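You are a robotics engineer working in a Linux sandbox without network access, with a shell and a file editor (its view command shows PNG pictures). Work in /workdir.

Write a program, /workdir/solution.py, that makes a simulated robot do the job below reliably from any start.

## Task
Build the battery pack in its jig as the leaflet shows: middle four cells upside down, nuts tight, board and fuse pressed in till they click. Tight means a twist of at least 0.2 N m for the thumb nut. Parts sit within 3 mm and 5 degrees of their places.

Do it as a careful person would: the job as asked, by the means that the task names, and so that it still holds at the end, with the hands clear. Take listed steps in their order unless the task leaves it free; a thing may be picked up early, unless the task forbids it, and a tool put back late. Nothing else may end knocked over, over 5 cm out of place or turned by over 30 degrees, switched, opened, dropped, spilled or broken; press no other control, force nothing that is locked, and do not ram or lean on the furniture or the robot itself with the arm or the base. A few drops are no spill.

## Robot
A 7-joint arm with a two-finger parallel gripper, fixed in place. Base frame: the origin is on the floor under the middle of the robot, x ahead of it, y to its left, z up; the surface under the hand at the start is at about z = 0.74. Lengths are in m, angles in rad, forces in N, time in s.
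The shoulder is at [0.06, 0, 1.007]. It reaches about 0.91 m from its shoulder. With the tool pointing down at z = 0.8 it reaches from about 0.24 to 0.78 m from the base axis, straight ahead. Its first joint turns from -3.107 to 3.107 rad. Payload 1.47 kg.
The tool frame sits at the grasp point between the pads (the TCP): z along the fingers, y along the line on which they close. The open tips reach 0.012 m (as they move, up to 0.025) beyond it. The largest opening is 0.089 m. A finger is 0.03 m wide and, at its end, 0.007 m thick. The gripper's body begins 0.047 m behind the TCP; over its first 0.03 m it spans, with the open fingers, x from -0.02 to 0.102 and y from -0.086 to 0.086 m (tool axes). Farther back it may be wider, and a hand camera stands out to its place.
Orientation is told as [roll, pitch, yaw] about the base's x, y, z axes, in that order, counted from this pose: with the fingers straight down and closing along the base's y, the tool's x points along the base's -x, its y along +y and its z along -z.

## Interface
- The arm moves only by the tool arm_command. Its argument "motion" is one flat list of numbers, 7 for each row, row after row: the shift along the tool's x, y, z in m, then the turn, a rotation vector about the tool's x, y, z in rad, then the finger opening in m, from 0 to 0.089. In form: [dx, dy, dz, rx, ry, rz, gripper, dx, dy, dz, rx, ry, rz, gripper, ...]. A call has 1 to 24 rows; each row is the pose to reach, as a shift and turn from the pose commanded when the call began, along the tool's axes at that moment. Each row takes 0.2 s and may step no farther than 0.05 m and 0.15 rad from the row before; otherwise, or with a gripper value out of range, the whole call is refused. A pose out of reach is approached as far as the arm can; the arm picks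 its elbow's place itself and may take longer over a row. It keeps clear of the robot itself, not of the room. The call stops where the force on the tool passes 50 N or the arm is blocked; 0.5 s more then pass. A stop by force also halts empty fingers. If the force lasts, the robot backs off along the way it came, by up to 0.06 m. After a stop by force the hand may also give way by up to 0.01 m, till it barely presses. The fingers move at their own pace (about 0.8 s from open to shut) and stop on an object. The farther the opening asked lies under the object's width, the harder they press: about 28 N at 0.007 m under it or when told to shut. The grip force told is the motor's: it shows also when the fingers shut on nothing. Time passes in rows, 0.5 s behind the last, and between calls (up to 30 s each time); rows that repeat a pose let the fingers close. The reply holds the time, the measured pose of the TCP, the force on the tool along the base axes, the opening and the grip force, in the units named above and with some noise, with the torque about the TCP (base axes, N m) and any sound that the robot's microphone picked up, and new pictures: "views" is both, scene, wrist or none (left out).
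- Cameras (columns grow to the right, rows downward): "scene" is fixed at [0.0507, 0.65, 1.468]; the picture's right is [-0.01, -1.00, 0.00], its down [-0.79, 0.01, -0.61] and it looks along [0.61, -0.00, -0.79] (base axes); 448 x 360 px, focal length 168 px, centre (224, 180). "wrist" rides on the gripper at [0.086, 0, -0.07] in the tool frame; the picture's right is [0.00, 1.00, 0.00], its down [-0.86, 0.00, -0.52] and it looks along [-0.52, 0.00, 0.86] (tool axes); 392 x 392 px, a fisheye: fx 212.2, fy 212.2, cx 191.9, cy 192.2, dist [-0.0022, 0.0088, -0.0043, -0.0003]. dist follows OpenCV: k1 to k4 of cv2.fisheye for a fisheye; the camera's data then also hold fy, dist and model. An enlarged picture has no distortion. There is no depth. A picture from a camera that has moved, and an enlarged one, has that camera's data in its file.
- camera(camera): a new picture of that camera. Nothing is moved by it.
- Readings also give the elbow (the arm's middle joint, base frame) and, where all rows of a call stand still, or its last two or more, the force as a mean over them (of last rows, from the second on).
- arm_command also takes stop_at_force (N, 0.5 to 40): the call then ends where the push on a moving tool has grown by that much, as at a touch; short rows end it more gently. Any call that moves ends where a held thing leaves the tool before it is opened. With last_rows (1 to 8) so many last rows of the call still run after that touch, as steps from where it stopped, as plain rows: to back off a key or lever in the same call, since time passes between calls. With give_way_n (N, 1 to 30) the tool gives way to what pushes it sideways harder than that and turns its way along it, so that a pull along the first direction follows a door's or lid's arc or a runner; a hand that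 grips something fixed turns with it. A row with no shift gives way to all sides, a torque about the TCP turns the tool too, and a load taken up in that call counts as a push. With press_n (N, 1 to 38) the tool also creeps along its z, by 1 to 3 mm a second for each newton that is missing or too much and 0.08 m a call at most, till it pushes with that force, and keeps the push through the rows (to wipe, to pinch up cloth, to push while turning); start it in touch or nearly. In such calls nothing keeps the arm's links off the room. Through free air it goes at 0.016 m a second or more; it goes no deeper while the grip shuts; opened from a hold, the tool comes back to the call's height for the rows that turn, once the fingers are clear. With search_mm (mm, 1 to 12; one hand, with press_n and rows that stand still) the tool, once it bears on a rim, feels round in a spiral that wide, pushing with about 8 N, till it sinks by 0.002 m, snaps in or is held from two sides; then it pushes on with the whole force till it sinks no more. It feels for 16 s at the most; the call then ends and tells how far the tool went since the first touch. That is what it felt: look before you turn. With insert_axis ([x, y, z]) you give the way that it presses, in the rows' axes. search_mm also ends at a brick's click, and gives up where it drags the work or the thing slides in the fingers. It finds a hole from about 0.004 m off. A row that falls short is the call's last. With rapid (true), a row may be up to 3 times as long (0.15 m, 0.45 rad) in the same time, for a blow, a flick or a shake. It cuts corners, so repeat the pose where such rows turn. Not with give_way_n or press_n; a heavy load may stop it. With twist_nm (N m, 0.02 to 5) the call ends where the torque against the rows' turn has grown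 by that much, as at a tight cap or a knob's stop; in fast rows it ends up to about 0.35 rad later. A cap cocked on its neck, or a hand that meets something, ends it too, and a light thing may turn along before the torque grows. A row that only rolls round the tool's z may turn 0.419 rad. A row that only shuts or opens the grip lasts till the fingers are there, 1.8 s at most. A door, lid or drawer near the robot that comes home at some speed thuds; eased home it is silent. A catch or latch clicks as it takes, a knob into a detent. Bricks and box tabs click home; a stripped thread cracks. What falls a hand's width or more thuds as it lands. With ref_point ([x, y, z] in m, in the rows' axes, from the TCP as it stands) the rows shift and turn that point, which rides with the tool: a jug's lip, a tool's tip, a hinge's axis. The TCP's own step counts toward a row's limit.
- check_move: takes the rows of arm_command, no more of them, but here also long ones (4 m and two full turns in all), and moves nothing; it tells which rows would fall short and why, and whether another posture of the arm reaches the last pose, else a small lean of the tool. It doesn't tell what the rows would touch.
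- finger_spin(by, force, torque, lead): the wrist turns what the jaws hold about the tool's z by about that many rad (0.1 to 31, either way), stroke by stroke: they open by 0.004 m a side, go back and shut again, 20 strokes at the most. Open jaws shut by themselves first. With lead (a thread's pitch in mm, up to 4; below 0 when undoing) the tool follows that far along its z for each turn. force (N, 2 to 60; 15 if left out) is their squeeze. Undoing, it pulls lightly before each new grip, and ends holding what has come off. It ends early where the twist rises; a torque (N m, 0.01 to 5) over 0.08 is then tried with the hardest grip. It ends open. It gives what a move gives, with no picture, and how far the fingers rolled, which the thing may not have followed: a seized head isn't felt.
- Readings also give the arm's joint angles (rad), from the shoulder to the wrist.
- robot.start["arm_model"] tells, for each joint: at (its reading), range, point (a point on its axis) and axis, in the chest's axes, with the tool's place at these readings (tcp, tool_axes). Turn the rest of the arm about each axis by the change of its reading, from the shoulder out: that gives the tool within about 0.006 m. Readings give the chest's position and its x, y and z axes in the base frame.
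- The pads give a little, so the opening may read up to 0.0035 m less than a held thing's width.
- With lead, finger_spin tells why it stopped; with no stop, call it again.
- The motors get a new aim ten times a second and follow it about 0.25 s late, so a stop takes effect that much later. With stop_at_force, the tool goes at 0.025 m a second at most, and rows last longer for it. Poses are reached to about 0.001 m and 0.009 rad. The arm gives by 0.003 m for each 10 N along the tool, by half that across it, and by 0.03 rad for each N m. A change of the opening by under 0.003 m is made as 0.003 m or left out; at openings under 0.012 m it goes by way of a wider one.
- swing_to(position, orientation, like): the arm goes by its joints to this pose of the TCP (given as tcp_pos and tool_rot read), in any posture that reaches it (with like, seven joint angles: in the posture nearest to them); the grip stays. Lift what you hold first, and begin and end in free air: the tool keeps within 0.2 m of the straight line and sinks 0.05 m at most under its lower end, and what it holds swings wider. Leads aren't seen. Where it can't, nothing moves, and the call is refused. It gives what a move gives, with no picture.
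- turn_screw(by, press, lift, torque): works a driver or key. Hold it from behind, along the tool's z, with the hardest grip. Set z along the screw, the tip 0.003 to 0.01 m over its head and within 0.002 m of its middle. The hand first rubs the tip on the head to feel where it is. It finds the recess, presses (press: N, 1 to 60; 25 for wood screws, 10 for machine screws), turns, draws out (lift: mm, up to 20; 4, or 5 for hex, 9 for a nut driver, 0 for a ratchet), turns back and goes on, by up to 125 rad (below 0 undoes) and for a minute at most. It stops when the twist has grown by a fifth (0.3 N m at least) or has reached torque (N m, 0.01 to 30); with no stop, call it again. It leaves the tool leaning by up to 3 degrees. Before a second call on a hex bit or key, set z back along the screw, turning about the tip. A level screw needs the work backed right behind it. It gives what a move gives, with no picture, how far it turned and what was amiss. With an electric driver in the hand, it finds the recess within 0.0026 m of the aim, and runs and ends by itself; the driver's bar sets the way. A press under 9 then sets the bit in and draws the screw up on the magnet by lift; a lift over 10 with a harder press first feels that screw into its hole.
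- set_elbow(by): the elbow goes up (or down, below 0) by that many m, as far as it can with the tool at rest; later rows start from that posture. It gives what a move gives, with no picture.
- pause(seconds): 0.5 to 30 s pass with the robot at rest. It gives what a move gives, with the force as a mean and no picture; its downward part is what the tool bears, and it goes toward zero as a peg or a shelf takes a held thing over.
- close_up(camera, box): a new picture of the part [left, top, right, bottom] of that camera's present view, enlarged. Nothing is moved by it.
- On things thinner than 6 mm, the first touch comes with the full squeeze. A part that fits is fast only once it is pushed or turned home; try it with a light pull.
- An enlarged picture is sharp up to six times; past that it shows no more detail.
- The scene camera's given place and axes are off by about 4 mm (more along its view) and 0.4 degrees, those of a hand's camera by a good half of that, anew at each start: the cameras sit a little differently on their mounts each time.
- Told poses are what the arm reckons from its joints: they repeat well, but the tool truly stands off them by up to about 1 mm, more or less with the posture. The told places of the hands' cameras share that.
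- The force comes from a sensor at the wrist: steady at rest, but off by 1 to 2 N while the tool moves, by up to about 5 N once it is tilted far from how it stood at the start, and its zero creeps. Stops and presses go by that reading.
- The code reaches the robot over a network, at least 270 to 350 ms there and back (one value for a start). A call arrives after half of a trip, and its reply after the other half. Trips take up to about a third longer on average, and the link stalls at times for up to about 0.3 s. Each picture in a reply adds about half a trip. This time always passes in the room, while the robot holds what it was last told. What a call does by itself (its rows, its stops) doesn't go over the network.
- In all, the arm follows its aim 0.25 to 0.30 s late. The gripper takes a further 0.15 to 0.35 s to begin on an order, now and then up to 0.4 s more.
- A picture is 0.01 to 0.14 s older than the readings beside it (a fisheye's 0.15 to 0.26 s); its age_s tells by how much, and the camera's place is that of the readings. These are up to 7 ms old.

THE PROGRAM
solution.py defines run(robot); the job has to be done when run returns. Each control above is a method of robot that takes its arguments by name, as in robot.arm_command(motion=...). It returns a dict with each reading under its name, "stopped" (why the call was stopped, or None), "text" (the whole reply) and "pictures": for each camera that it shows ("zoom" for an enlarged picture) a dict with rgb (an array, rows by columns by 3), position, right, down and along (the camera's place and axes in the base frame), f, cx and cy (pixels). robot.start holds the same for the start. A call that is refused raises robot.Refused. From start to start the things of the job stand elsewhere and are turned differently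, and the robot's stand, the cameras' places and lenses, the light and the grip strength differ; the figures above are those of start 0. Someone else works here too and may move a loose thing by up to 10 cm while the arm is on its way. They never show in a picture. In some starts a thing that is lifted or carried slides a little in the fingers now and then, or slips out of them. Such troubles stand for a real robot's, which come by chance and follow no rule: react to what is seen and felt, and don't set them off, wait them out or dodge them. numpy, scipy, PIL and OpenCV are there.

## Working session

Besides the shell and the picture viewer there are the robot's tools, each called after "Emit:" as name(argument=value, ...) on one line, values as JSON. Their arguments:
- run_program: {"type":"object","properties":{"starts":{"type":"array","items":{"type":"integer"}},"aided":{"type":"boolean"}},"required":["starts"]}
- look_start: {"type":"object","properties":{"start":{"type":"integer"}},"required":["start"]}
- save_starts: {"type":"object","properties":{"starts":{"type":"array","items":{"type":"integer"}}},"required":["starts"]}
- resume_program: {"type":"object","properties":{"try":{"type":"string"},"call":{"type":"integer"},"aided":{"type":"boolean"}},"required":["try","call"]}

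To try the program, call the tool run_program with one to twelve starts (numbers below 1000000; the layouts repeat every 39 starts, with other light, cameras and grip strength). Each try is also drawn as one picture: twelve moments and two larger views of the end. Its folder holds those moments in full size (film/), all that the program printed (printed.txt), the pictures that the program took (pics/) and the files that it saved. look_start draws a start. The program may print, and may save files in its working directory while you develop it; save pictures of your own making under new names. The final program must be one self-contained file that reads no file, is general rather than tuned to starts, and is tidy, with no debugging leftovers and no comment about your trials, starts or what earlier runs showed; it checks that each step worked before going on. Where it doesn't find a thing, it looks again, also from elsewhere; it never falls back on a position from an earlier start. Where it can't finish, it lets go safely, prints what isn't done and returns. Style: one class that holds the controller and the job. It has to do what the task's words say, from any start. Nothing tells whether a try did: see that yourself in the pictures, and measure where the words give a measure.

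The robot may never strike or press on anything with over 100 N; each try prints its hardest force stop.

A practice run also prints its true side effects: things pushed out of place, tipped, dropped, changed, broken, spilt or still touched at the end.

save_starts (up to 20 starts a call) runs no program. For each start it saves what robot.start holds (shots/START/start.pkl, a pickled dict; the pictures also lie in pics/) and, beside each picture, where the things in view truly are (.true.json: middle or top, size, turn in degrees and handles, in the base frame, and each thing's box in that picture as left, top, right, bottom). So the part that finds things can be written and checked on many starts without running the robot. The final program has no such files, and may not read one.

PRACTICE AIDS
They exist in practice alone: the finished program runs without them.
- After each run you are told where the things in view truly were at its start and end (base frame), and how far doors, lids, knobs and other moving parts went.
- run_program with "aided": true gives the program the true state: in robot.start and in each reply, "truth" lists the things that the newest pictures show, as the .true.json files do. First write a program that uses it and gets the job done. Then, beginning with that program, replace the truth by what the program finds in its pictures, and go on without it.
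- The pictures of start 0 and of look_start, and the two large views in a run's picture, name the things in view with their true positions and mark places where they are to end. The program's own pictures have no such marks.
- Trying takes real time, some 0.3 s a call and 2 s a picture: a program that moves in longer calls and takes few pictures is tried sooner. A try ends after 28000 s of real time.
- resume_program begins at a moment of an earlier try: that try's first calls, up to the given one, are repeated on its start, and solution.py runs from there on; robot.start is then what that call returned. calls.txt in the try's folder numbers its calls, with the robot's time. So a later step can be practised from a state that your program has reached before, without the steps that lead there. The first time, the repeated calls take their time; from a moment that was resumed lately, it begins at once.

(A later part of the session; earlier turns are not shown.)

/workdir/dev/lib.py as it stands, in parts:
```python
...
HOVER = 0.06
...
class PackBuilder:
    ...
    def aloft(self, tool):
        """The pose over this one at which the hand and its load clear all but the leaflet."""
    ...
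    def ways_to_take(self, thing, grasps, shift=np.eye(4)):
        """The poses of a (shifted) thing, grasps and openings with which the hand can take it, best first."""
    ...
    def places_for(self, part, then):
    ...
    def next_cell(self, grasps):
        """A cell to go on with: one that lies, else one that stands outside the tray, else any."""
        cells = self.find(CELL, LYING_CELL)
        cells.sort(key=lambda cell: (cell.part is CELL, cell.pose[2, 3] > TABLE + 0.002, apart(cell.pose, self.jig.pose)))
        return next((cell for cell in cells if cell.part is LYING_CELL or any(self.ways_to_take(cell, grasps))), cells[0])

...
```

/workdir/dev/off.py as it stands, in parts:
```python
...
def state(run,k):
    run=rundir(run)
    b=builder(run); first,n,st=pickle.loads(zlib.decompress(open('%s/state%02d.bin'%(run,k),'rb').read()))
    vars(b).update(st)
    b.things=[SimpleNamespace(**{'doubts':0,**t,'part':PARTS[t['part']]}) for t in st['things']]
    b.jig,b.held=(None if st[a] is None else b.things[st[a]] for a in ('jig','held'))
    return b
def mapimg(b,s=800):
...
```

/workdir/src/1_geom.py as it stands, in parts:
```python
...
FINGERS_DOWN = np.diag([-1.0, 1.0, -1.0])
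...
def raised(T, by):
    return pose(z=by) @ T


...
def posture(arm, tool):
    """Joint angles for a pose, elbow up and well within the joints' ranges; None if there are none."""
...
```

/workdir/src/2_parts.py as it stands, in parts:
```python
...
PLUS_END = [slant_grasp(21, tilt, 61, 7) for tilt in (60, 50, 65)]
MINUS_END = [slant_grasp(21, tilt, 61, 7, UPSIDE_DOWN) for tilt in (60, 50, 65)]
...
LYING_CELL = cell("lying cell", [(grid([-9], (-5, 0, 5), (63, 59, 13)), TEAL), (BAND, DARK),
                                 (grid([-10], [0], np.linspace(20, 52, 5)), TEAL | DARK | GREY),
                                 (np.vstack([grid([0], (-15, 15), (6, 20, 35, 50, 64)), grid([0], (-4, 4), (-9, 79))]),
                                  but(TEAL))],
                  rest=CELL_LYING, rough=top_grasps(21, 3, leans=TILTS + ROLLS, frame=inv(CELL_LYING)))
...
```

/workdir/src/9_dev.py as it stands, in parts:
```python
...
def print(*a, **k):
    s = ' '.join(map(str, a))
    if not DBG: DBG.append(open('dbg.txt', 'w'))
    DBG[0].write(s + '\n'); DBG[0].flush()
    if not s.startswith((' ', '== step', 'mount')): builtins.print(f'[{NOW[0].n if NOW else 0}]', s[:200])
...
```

Emit:
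run_program(starts=[1,2,3,6,7,8,9,10,12,13], aided=true)

```text
start 1: the program ran to its end; ended at 391 s after 240 calls; force stops 0; side effects: none; picture: runs/018_start1/film.png
truly, at the start (base frame, m): round cell middle [0.14, 0.494, 0.779], turned -114.0 degrees; round cell middle [0.17, 0.465, 0.779], turned -67.0 degrees; round cell middle [0.201, 0.436, 0.779], turned -20.0 degrees; round cell middle [0.231, 0.407, 0.779], turned -113.0 degrees; round cell middle [0.189, 0.66, 0.775], turned 169.0 degrees; round cell middle [0.199, 0.495, 0.779], turned -19.0 degrees; round cell middle [0.23, 0.466, 0.779], turned -112.0 degrees; round cell middle [0.26, 0.437, 0.779], turned -65.0 degrees; round cell middle [0.29, 0.604, 0.775], turned 8.0 degrees; round cell middle [0.228, 0.525, 0.779], turned -111.0 degrees; round cell middle [0.259, 0.496, 0.779], turned -64.0 degrees; round cell middle [0.289, 0.467, 0.779], turned -17.0 degrees; upper cell holder middle [0.525, 0.014, 0.747], turned -48.0 degrees; long copper strip middle [0.403, 0.248, 0.75], turned 110.0 degrees; short copper strip middle [0.489, 0.408, 0.75], turned -78.0 degrees; clamp lid middle [0.588, 0.163, 0.76], turned -44.0 degrees
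truly, at the end (base frame, m): round cell middle [0.14, 0.494, 0.779], turned -114.0 degrees; round cell middle [0.17, 0.465, 0.779], turned -67.0 degrees; round cell middle [0.201, 0.436, 0.779], turned -20.0 degrees; round cell middle [0.08, 0.6, 0.775], turned -127.0 degrees; round cell middle [0.378, 0.381, 0.789], turned 172.0 degrees; round cell middle [0.199, 0.495, 0.779], turned -19.0 degrees; round cell middle [0.23, 0.466, 0.779], turned -112.0 degrees; round cell middle [0.396, 0.364, 0.789], turned -62.0 degrees; round cell middle [0.228, 0.525, 0.779], turned -111.0 degrees; round cell middle [0.259, 0.496, 0.779], turned -64.0 degrees; round cell middle [0.413, 0.381, 0.789], turned -10.0 degrees; upper cell holder middle [0.525, 0.014, 0.747], turned -48.0 degrees; long copper strip middle [0.403, 0.248, 0.75], turned 110.0 degrees; short copper strip middle [0.489, 0.408, 0.75], turned -78.0 degrees; clamp lid middle [0.588, 0.163, 0.76], turned -44.0 degrees; thumb nut middle [0.147, 0.403, 0.747], turned -27.0 degrees
[69] cell 3: the cell slipped out of the fingers
[118] cell 5: there is no clear way to a pose
[140] cell 5: there is no clear way to a pose
[164] cell 5: there is no clear way to a pose
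[186] cell 5: there is no clear way to a pose
[208] cell 5: there is no clear way to a pose
[220] == end call 220 t 390.6 cpu 32

start 2: the program ran to its end; ended at 1942 s after 955 calls; force stops 0; side effects: none; picture: runs/018_start2/film.png
truly, at the start (base frame, m): round cell middle [0.099, 0.587, 0.779], turned -116.0 degrees; round cell middle [0.128, 0.557, 0.779], turned -69.0 degrees; round cell middle [0.157, 0.526, 0.779], turned -22.0 degrees; round cell middle [0.186, 0.496, 0.779], turned -115.0 degrees; round cell middle [0.13, 0.616, 0.779], turned -68.0 degrees; round cell middle [0.159, 0.586, 0.779], turned -21.0 degrees; round cell middle [0.188, 0.555, 0.779], turned -114.0 degrees; round cell middle [0.217, 0.525, 0.779], turned -67.0 degrees; round cell middle [0.219, 0.734, 0.775], turned -152.0 degrees; round cell middle [0.189, 0.615, 0.779], turned -113.0 degrees; round cell middle [0.218, 0.584, 0.779], turned -66.0 degrees; round cell middle [0.247, 0.554, 0.779], turned -19.0 degrees; upper cell holder middle [0.482, 0.062, 0.747], turned -30.0 degrees; long copper strip middle [0.256, 0.298, 0.75], turned 121.0 degrees; short copper strip middle [0.395, 0.484, 0.75], turned 51.0 degrees; clamp lid middle [0.53, 0.177, 0.76], turned -45.0 degrees
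truly, at the end (base frame, m): round cell middle [0.396, 0.363, 0.789], turned -126.0 degrees; round cell middle [0.378, 0.381, 0.789], turned -56.0 degrees; round cell middle [0.325, 0.435, 0.789], turned -118.0 degrees; round cell middle [0.414, 0.381, 0.789], turned -84.0 degrees; round cell middle [0.343, 0.417, 0.789], turned 12.0 degrees; round cell middle [0.308, 0.452, 0.789], turned -78.0 degrees; round cell middle [0.361, 0.399, 0.789], turned 21.0 degrees; upper cell holder middle [0.361, 0.416, 0.819], turned -45.0 degrees; short copper strip middle [0.397, 0.381, 0.834], turned 135.0 degrees; clamp lid middle [0.36, 0.417, 0.829], turned -45.0 degrees; thumb nut middle [0.293, 0.484, 0.839], turned 27.0 degrees; thumb nut middle [0.428, 0.349, 0.839], turned -128.0 degrees; fused circuit board middle [0.369, 0.409, 0.841], turned -45.0 degrees; flat fuse middle [0.375, 0.394, 0.849], turned -21.0 degrees; lid rest middle [0.552, 0.156, 0.749], turned -45.0 degrees
[289] cell 7: the lying cell doesn't go in
[758] fuse: the fuse didn't stay in the pack
[802] fuse: no fuse is to be seen
[871] fuse: no fuse is to be seen
[907] fuse: no fuse is to be seen
[943] fuse: no fuse is to be seen
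[945] == end call 945 t 1941.0 cpu 140

start 3: the program ran to its end; ended at 1447 s after 625 calls; force stops 0; side effects: none; picture: runs/018_start3/film.png
truly, at the start (base frame, m): round cell middle [0.16, 0.615, 0.779], turned -133.0 degrees; round cell middle [0.179, 0.577, 0.779], turned -86.0 degrees; round cell middle [0.199, 0.54, 0.779], turned -39.0 degrees; round cell middle [0.218, 0.502, 0.779], turned -132.0 degrees; round cell middle [0.198, 0.634, 0.779], turned -85.0 degrees; round cell middle [0.217, 0.596, 0.779], turned -38.0 degrees; round cell middle [0.236, 0.559, 0.779], turned -131.0 degrees; round cell middle [0.255, 0.522, 0.779], turned -84.0 degrees; round cell middle [0.235, 0.653, 0.779], turned -37.0 degrees; round cell middle [0.254, 0.616, 0.779], turned -130.0 degrees; round cell middle [0.273, 0.578, 0.779], turned -83.0 degrees; round cell middle [0.362, 0.525, 0.775], turned 51.0 degrees; upper cell holder middle [0.577, 0.045, 0.747], turned -58.0 degrees; long copper strip middle [0.317, 0.363, 0.75], turned -52.0 degrees; short copper strip middle [0.638, 0.287, 0.75], turned -106.0 degrees; clamp lid middle [0.618, 0.171, 0.76], turned -53.0 degrees
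truly, at the end (base frame, m): upper cell holder middle [0.467, 0.381, 0.819], turned -45.0 degrees; long copper strip middle [0.448, 0.399, 0.834], turned 135.0 degrees; short copper strip middle [0.502, 0.345, 0.834], turned 135.0 degrees; clamp lid middle [0.466, 0.381, 0.829], turned -45.0 degrees; thumb nut middle [0.534, 0.313, 0.839], turned -152.0 degrees; thumb nut middle [0.398, 0.449, 0.839], turned 85.0 degrees; fused circuit board middle [0.475, 0.372, 0.841], turned -45.0 degrees; flat fuse middle [0.487, 0.361, 0.849], turned -45.0 degrees; lower cell holder middle [0.466, 0.381, 0.794], turned -45.0 degrees; leaflet middle [0.714, 0.51, 0.873], turned -44.0 degrees; lid rest middle [0.636, 0.147, 0.749], turned -53.0 degrees; twelve-well cell stand middle [0.226, 0.578, 0.751], turned -63.0 degrees
[131] cell 5: the lying cell slipped out of the fingers
[274] cell 9: the cell slipped out of the fingers
[620] == end call 620 t 1445.7 cpu 57

start 6: the program ran to its end; ended at 1860 s after 837 calls; force stops 0; side effects: none; picture: runs/018_start6/film.png
truly, at the start (base frame, m): round cell middle [0.119, 0.524, 0.779], turned -106.0 degrees; round cell middle [0.153, 0.499, 0.779], turned -59.0 degrees; round cell middle [0.187, 0.475, 0.779], turned -12.0 degrees; round cell middle [0.299, 0.297, 0.775], turned -50.0 degrees; round cell middle [0.144, 0.558, 0.779], turned -58.0 degrees; round cell middle [0.178, 0.533, 0.779], turned -11.0 degrees; round cell middle [0.212, 0.509, 0.779], turned -104.0 degrees; round cell middle [0.246, 0.484, 0.779], turned -57.0 degrees; round cell middle [0.169, 0.592, 0.779], turned -10.0 degrees; round cell middle [0.203, 0.567, 0.779], turned -103.0 degrees; round cell middle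 [0.237, 0.543, 0.779], turned -56.0 degrees; round cell middle [0.336, 0.476, 0.775], turned -104.0 degrees; upper cell holder middle [0.602, -0.046, 0.747], turned -49.0 degrees; long copper strip middle [0.507, 0.379, 0.75], turned 130.0 degrees; short copper strip middle [0.381, 0.169, 0.75], turned -12.0 degrees; clamp lid middle [0.588, 0.116, 0.76], turned -57.0 degrees
truly, at the end (base frame, m): round cell middle [0.466, 0.293, 0.789], turned -105.0 degrees; round cell middle [0.431, 0.328, 0.789], turned -56.0 degrees; round cell middle [0.449, 0.311, 0.789], turned -56.0 degrees; round cell middle [0.396, 0.364, 0.789], turned -100.0 degrees; round cell middle [0.413, 0.346, 0.789], turned -51.0 degrees; round cell middle [0.378, 0.382, 0.789], turned -107.0 degrees; upper cell holder middle [0.431, 0.346, 0.819], turned -45.0 degrees; long copper strip middle [0.413, 0.364, 0.834], turned 135.0 degrees; short copper strip middle [0.467, 0.31, 0.834], turned -45.0 degrees; clamp lid middle [0.431, 0.346, 0.829], turned -45.0 degrees; thumb nut middle [0.499, 0.278, 0.839], turned -180.0 degrees; thumb nut middle [0.363, 0.414, 0.839], turned 32.0 degrees; fused circuit board middle [0.44, 0.337, 0.841], turned -45.0 degrees; flat fuse middle [0.284, 0.323, 0.749], turned -175.0 degrees; lower cell holder middle [0.431, 0.346, 0.794], turned -45.0 degrees; twelve-well cell stand middle [0.195, 0.521, 0.751], turned -36.0 degrees
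[30] cell 1: the lying cell doesn't look like one from near by
[772] fuse: no fuse is to be seen
[826] fuse: a pose is out of reach
[827] fuse: a pose is out of reach
[828] fuse: a pose is out of reach
[829] fuse: a pose is out of reach
[835] == end call 835 t 1859.4 cpu 84

start 7: the program ran to its end; ended at 1462 s after 598 calls; force stops 0; side effects: none; picture: runs/018_start7/film.png
truly, at the start (base frame, m): round cell middle [0.061, 0.583, 0.779], turned -121.0 degrees; round cell middle [0.087, 0.551, 0.779], turned -74.0 degrees; round cell middle [0.114, 0.518, 0.779], turned -27.0 degrees; round cell middle [0.141, 0.486, 0.779], turned -120.0 degrees; round cell middle [0.093, 0.61, 0.779], turned -73.0 degrees; round cell middle [0.12, 0.577, 0.779], turned -26.0 degrees; round cell middle [0.146, 0.545, 0.779], turned -119.0 degrees; round cell middle [0.173, 0.513, 0.779], turned -72.0 degrees; round cell middle [0.263, 0.645, 0.775], turned 132.0 degrees; round cell middle [0.288, 0.582, 0.775], turned 99.0 degrees; round cell middle [0.179, 0.572, 0.779], turned -71.0 degrees; round cell middle [0.205, 0.539, 0.779], turned -24.0 degrees; upper cell holder middle [0.561, -0.024, 0.747], turned -55.0 degrees; long copper strip middle [0.264, 0.358, 0.75], turned -94.0 degrees; short copper strip middle [0.416, 0.468, 0.75], turned 135.0 degrees; clamp lid middle [0.519, 0.209, 0.76], turned -40.0 degrees
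truly, at the end (base frame, m): upper cell holder middle [0.36, 0.417, 0.819], turned -45.0 degrees; long copper strip middle [0.342, 0.434, 0.834], turned 135.0 degrees; short copper strip middle [0.396, 0.38, 0.834], turned 135.0 degrees; clamp lid middle [0.361, 0.416, 0.829], turned -45.0 degrees; thumb nut middle [0.428, 0.349, 0.839], turned 146.0 degrees; thumb nut middle [0.293, 0.484, 0.839], turned 2.0 degrees; fused circuit board middle [0.37, 0.407, 0.841], turned -45.0 degrees; flat fuse middle [0.381, 0.396, 0.849], turned 135.0 degrees; lower cell holder middle [0.36, 0.417, 0.794], turned -45.0 degrees; leaflet middle [0.539, 0.627, 0.873], turned -33.0 degrees; lid rest middle [0.542, 0.19, 0.749], turned -40.0 degrees; twelve-well cell stand middle [0.133, 0.561, 0.751], turned -51.0 degrees
[596] == end call 596 t 1461.2 cpu 54

start 8: the program ran to its end; ended at 1537 s after 613 calls; force stops 0; side effects: none; picture: runs/018_start8/film.png
truly, at the start (base frame, m): round cell middle [0.147, 0.641, 0.779], turned -137.0 degrees; round cell middle [0.163, 0.602, 0.779], turned -90.0 degrees; round cell middle [0.18, 0.563, 0.779], turned -43.0 degrees; round cell middle [0.196, 0.524, 0.779], turned -136.0 degrees; round cell middle [0.186, 0.657, 0.779], turned -89.0 degrees; round cell middle [0.202, 0.618, 0.779], turned -42.0 degrees; round cell middle [0.218, 0.579, 0.779], turned -135.0 degrees; round cell middle [0.235, 0.54, 0.779], turned -88.0 degrees; round cell middle [0.225, 0.673, 0.779], turned -41.0 degrees; round cell middle [0.241, 0.634, 0.779], turned -134.0 degrees; round cell middle [0.257, 0.595, 0.779], turned -87.0 degrees; round cell middle [0.273, 0.557, 0.779], turned -40.0 degrees; upper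 cell holder middle [0.428, 0.116, 0.747], turned -45.0 degrees; long copper strip middle [0.055, 0.664, 0.75], turned -124.0 degrees; short copper strip middle [0.423, 0.463, 0.75], turned -122.0 degrees; clamp lid middle [0.573, 0.12, 0.76], turned -49.0 degrees
truly, at the end (base frame, m): round cell middle [0.378, 0.417, 0.789], turned 146.0 degrees; round cell middle [0.395, 0.399, 0.789], turned 152.0 degrees; round cell middle [0.413, 0.382, 0.789], turned 30.0 degrees; round cell middle [0.36, 0.434, 0.789], turned -72.0 degrees; flat fuse middle [0.436, 0.625, 0.742], turned -56.0 degrees; leaflet middle [0.609, 0.559, 0.873], turned -56.0 degrees; twelve-well cell stand middle [0.21, 0.599, 0.751], turned -67.0 degrees; lower cell holder middle [0.395, 0.382, 0.794], turned -45.0 degrees
[86] cell 4: the cell slipped out of the fingers
[244] cell 8: there is no clear way to a pose
[369] long strip: the long copper strip slipped out of the fingers
[571] fuse: the fuse slipped out of the fingers
[588] fuse: there is no room to take the fuse
[594] fuse: there is no room to take the fuse
[600] fuse: there is no room to take the fuse
[606] fuse: there is no room to take the fuse
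[609] == end call 609 t 1536.0 cpu 72

start 9: the program ran to its end; ended at 1467 s after 620 calls; force stops 1, the hardest at 50 N; side effects: none; picture: runs/018_start9/film.png
truly, at the start (base frame, m): round cell middle [0.106, 0.547, 0.779], turned -105.0 degrees; round cell middle [0.141, 0.523, 0.779], turned -58.0 degrees; round cell middle [0.175, 0.499, 0.779], turned -11.0 degrees; round cell middle [0.209, 0.475, 0.779], turned -104.0 degrees; round cell middle [0.13, 0.582, 0.779], turned -57.0 degrees; round cell middle [0.165, 0.558, 0.779], turned -10.0 degrees; round cell middle [0.199, 0.534, 0.779], turned -103.0 degrees; round cell middle [0.244, 0.388, 0.775], turned 128.0 degrees; round cell middle [0.396, 0.698, 0.775], turned 174.0 degrees; round cell middle [0.189, 0.592, 0.779], turned -102.0 degrees; round cell middle [0.223, 0.568, 0.779], turned -55.0 degrees; round cell middle [0.258, 0.544, 0.779], turned -8.0 degrees; upper cell holder middle [0.5, 0.07, 0.747], turned -62.0 degrees; long copper strip middle [0.37, 0.261, 0.75], turned -32.0 degrees; short copper strip middle [0.526, 0.393, 0.75], turned -113.0 degrees; clamp lid middle [0.636, 0.091, 0.76], turned -50.0 degrees
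truly, at the end (base frame, m): long copper strip middle [0.414, 0.365, 0.834], turned 135.0 degrees; short copper strip middle [0.467, 0.312, 0.834], turned -45.0 degrees; clamp lid middle [0.431, 0.347, 0.829], turned -45.0 degrees; thumb nut middle [0.499, 0.279, 0.839], turned -77.0 degrees; thumb nut middle [0.363, 0.414, 0.839], turned 30.0 degrees; fused circuit board middle [0.439, 0.338, 0.841], turned -45.0 degrees; flat fuse middle [0.451, 0.327, 0.849], turned -45.0 degrees; lower cell holder middle [0.431, 0.346, 0.794], turned -45.0 degrees; leaflet middle [0.688, 0.474, 0.873], turned -42.0 degrees; lid rest middle [0.655, 0.068, 0.749], turned -50.0 degrees; twelve-well cell stand middle [0.182, 0.545, 0.751], turned -35.0 degrees
[620] == end call 620 t 1466.7 cpu 55

start 10: the program ran to its end; ended at 1573 s after 650 calls; force stops 0; side effects: none; picture: runs/018_start10/film.png
truly, at the start (base frame, m): round cell middle [0.204, 0.604, 0.779], turned -107.0 degrees; round cell middle [0.237, 0.579, 0.779], turned -60.0 degrees; round cell middle [0.271, 0.553, 0.779], turned -13.0 degrees; round cell middle [0.304, 0.528, 0.779], turned -106.0 degrees; round cell middle [0.229, 0.637, 0.779], turned -59.0 degrees; round cell middle [0.263, 0.612, 0.779], turned -12.0 degrees; round cell middle [0.296, 0.587, 0.779], turned -105.0 degrees; round cell middle [0.33, 0.561, 0.779], turned -58.0 degrees; round cell middle [0.393, 0.712, 0.775], turned 92.0 degrees; round cell middle [0.288, 0.645, 0.779], turned -104.0 degrees; round cell middle [0.322, 0.62, 0.779], turned -57.0 degrees; round cell middle [0.395, 0.537, 0.775], turned 14.0 degrees; upper cell holder middle [0.565, 0.17, 0.747], turned -44.0 degrees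; long copper strip middle [0.379, 0.363, 0.75], turned -51.0 degrees; short copper strip middle [0.505, 0.554, 0.75], turned -79.0 degrees; clamp lid middle [0.696, 0.189, 0.76], turned -46.0 degrees
truly, at the end (base frame, m): upper cell holder middle [0.502, 0.417, 0.819], turned -45.0 degrees; long copper strip middle [0.485, 0.434, 0.834], turned 135.0 degrees; short copper strip middle [0.538, 0.381, 0.834], turned 135.0 degrees; clamp lid middle [0.502, 0.416, 0.829], turned -45.0 degrees; thumb nut middle [0.434, 0.484, 0.839], turned 21.0 degrees; thumb nut middle [0.57, 0.349, 0.839], turned -124.0 degrees; fused circuit board middle [0.511, 0.408, 0.841], turned -45.0 degrees; flat fuse middle [0.523, 0.397, 0.85], turned -44.0 degrees; lower cell holder middle [0.502, 0.417, 0.794], turned -45.0 degrees; leaflet middle [0.74, 0.577, 0.873], turned -51.0 degrees; lid rest middle [0.717, 0.167, 0.749], turned -46.0 degrees; twelve-well cell stand middle [0.28, 0.599, 0.751], turned -37.0 degrees
[475] second nut: the thumb nut isn't where it was
[646] == end call 646 t 1571.3 cpu 62

start 12: the program ran to its end; ended at 1654 s after 732 calls; force stops 0; side effects: none; picture: runs/018_start12/film.png
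truly, at the start (base frame, m): round cell middle [0.186, 0.641, 0.779], turned -132.0 degrees; round cell middle [0.206, 0.604, 0.779], turned -85.0 degrees; round cell middle [0.226, 0.567, 0.779], turned -38.0 degrees; round cell middle [0.246, 0.53, 0.779], turned -131.0 degrees; round cell middle [0.223, 0.661, 0.779], turned -84.0 degrees; round cell middle [0.243, 0.624, 0.779], turned -37.0 degrees; round cell middle [0.263, 0.587, 0.779], turned -130.0 degrees; round cell middle [0.282, 0.55, 0.779], turned -83.0 degrees; round cell middle [0.26, 0.68, 0.779], turned -36.0 degrees; round cell middle [0.28, 0.644, 0.779], turned -129.0 degrees; round cell middle [0.299, 0.607, 0.779], turned -82.0 degrees; round cell middle [0.319, 0.57, 0.779], turned -35.0 degrees; upper cell holder middle [0.612, -0.006, 0.747], turned 143.0 degrees; long copper strip middle [0.37, 0.309, 0.75], turned -10.0 degrees; short copper strip middle [0.501, 0.465, 0.75], turned 114.0 degrees; clamp lid middle [0.596, 0.141, 0.76], turned -43.0 degrees
truly, at the end (base frame, m): upper cell holder middle [0.467, 0.382, 0.819], turned -45.0 degrees; long copper strip middle [0.449, 0.399, 0.834], turned 135.0 degrees; short copper strip middle [0.502, 0.346, 0.834], turned 135.0 degrees; clamp lid middle [0.467, 0.381, 0.829], turned -45.0 degrees; thumb nut middle [0.534, 0.314, 0.839], turned -137.0 degrees; thumb nut middle [0.399, 0.449, 0.839], turned 44.0 degrees; fused circuit board middle [0.476, 0.373, 0.841], turned -45.0 degrees; flat fuse middle [0.488, 0.362, 0.849], turned -46.0 degrees; lower cell holder middle [0.466, 0.382, 0.794], turned -45.0 degrees; leaflet middle [0.571, 0.617, 0.873], turned -49.0 degrees; lid rest middle [0.618, 0.121, 0.749], turned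 -43.0 degrees; twelve-well cell stand middle [0.253, 0.605, 0.751], turned -62.0 degrees
[400] short strip: the short copper strip isn't where it was
[416] short strip: the short copper strip slipped out of the fingers
[730] == end call 730 t 1653.4 cpu 70

start 13: the program ran to its end; ended at 636 s after 353 calls; force stops 0; side effects: none; picture: runs/018_start13/film.png
truly, at the start (base frame, m): round cell middle [0.154, 0.683, 0.779], turned -123.0 degrees; round cell middle [0.179, 0.649, 0.779], turned -76.0 degrees; round cell middle [0.205, 0.615, 0.779], turned -29.0 degrees; round cell middle [0.23, 0.582, 0.779], turned -122.0 degrees; round cell middle [0.188, 0.708, 0.779], turned -75.0 degrees; round cell middle [0.213, 0.674, 0.779], turned -28.0 degrees; round cell middle [0.238, 0.641, 0.779], turned -121.0 degrees; round cell middle [0.263, 0.607, 0.779], turned -74.0 degrees; round cell middle [0.222, 0.733, 0.779], turned -27.0 degrees; round cell middle [0.247, 0.699, 0.779], turned -120.0 degrees; round cell middle [0.272, 0.666, 0.779], turned -73.0 degrees; round cell middle [0.297, 0.632, 0.779], turned -26.0 degrees; upper cell holder middle [0.744, -0.006, 0.747], turned -132.0 degrees; long copper strip middle [0.333, 0.366, 0.75], turned 72.0 degrees; short copper strip middle [0.493, 0.467, 0.75], turned 90.0 degrees; clamp lid middle [0.642, 0.244, 0.76], turned -40.0 degrees
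truly, at the end (base frame, m): round cell middle [0.154, 0.683, 0.779], turned -123.0 degrees; round cell middle [0.401, 0.26, 0.75], turned 29.0 degrees; round cell middle [0.414, 0.416, 0.789], turned -79.0 degrees; round cell middle [0.414, 0.452, 0.789], turned -123.0 degrees; round cell middle [0.188, 0.708, 0.779], turned -75.0 degrees; round cell middle [0.431, 0.399, 0.789], turned -79.0 degrees; round cell middle [0.432, 0.434, 0.789], turned 75.0 degrees; round cell middle [0.396, 0.469, 0.789], turned -29.0 degrees; round cell middle [0.222, 0.733, 0.779], turned -27.0 degrees; round cell middle [0.449, 0.416, 0.789], turned 41.0 degrees; round cell middle [0.396, 0.434, 0.789], turned -80.0 degrees; round cell middle [0.379, 0.451, 0.789], turned -27.0 degrees; upper cell holder middle [0.744, -0.006, 0.747], turned -132.0 degrees; long copper strip middle [0.333, 0.366, 0.75], turned 72.0 degrees; short copper strip middle [0.493, 0.467, 0.75], turned 90.0 degrees; clamp lid middle [0.642, 0.244, 0.76], turned -40.0 degrees
[66] cell 3: the cell slipped out of the fingers
[254] cell 8: the lying cell doesn't sit at its place
[283] cell 8: there is no way to put the lying cell in
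[302] cell 8: there is no way to put the lying cell in
[321] cell 8: there is no way to put the lying cell in
[340] cell 8: there is no way to put the lying cell in
[351] == end call 351 t 635.8 cpu 47
```

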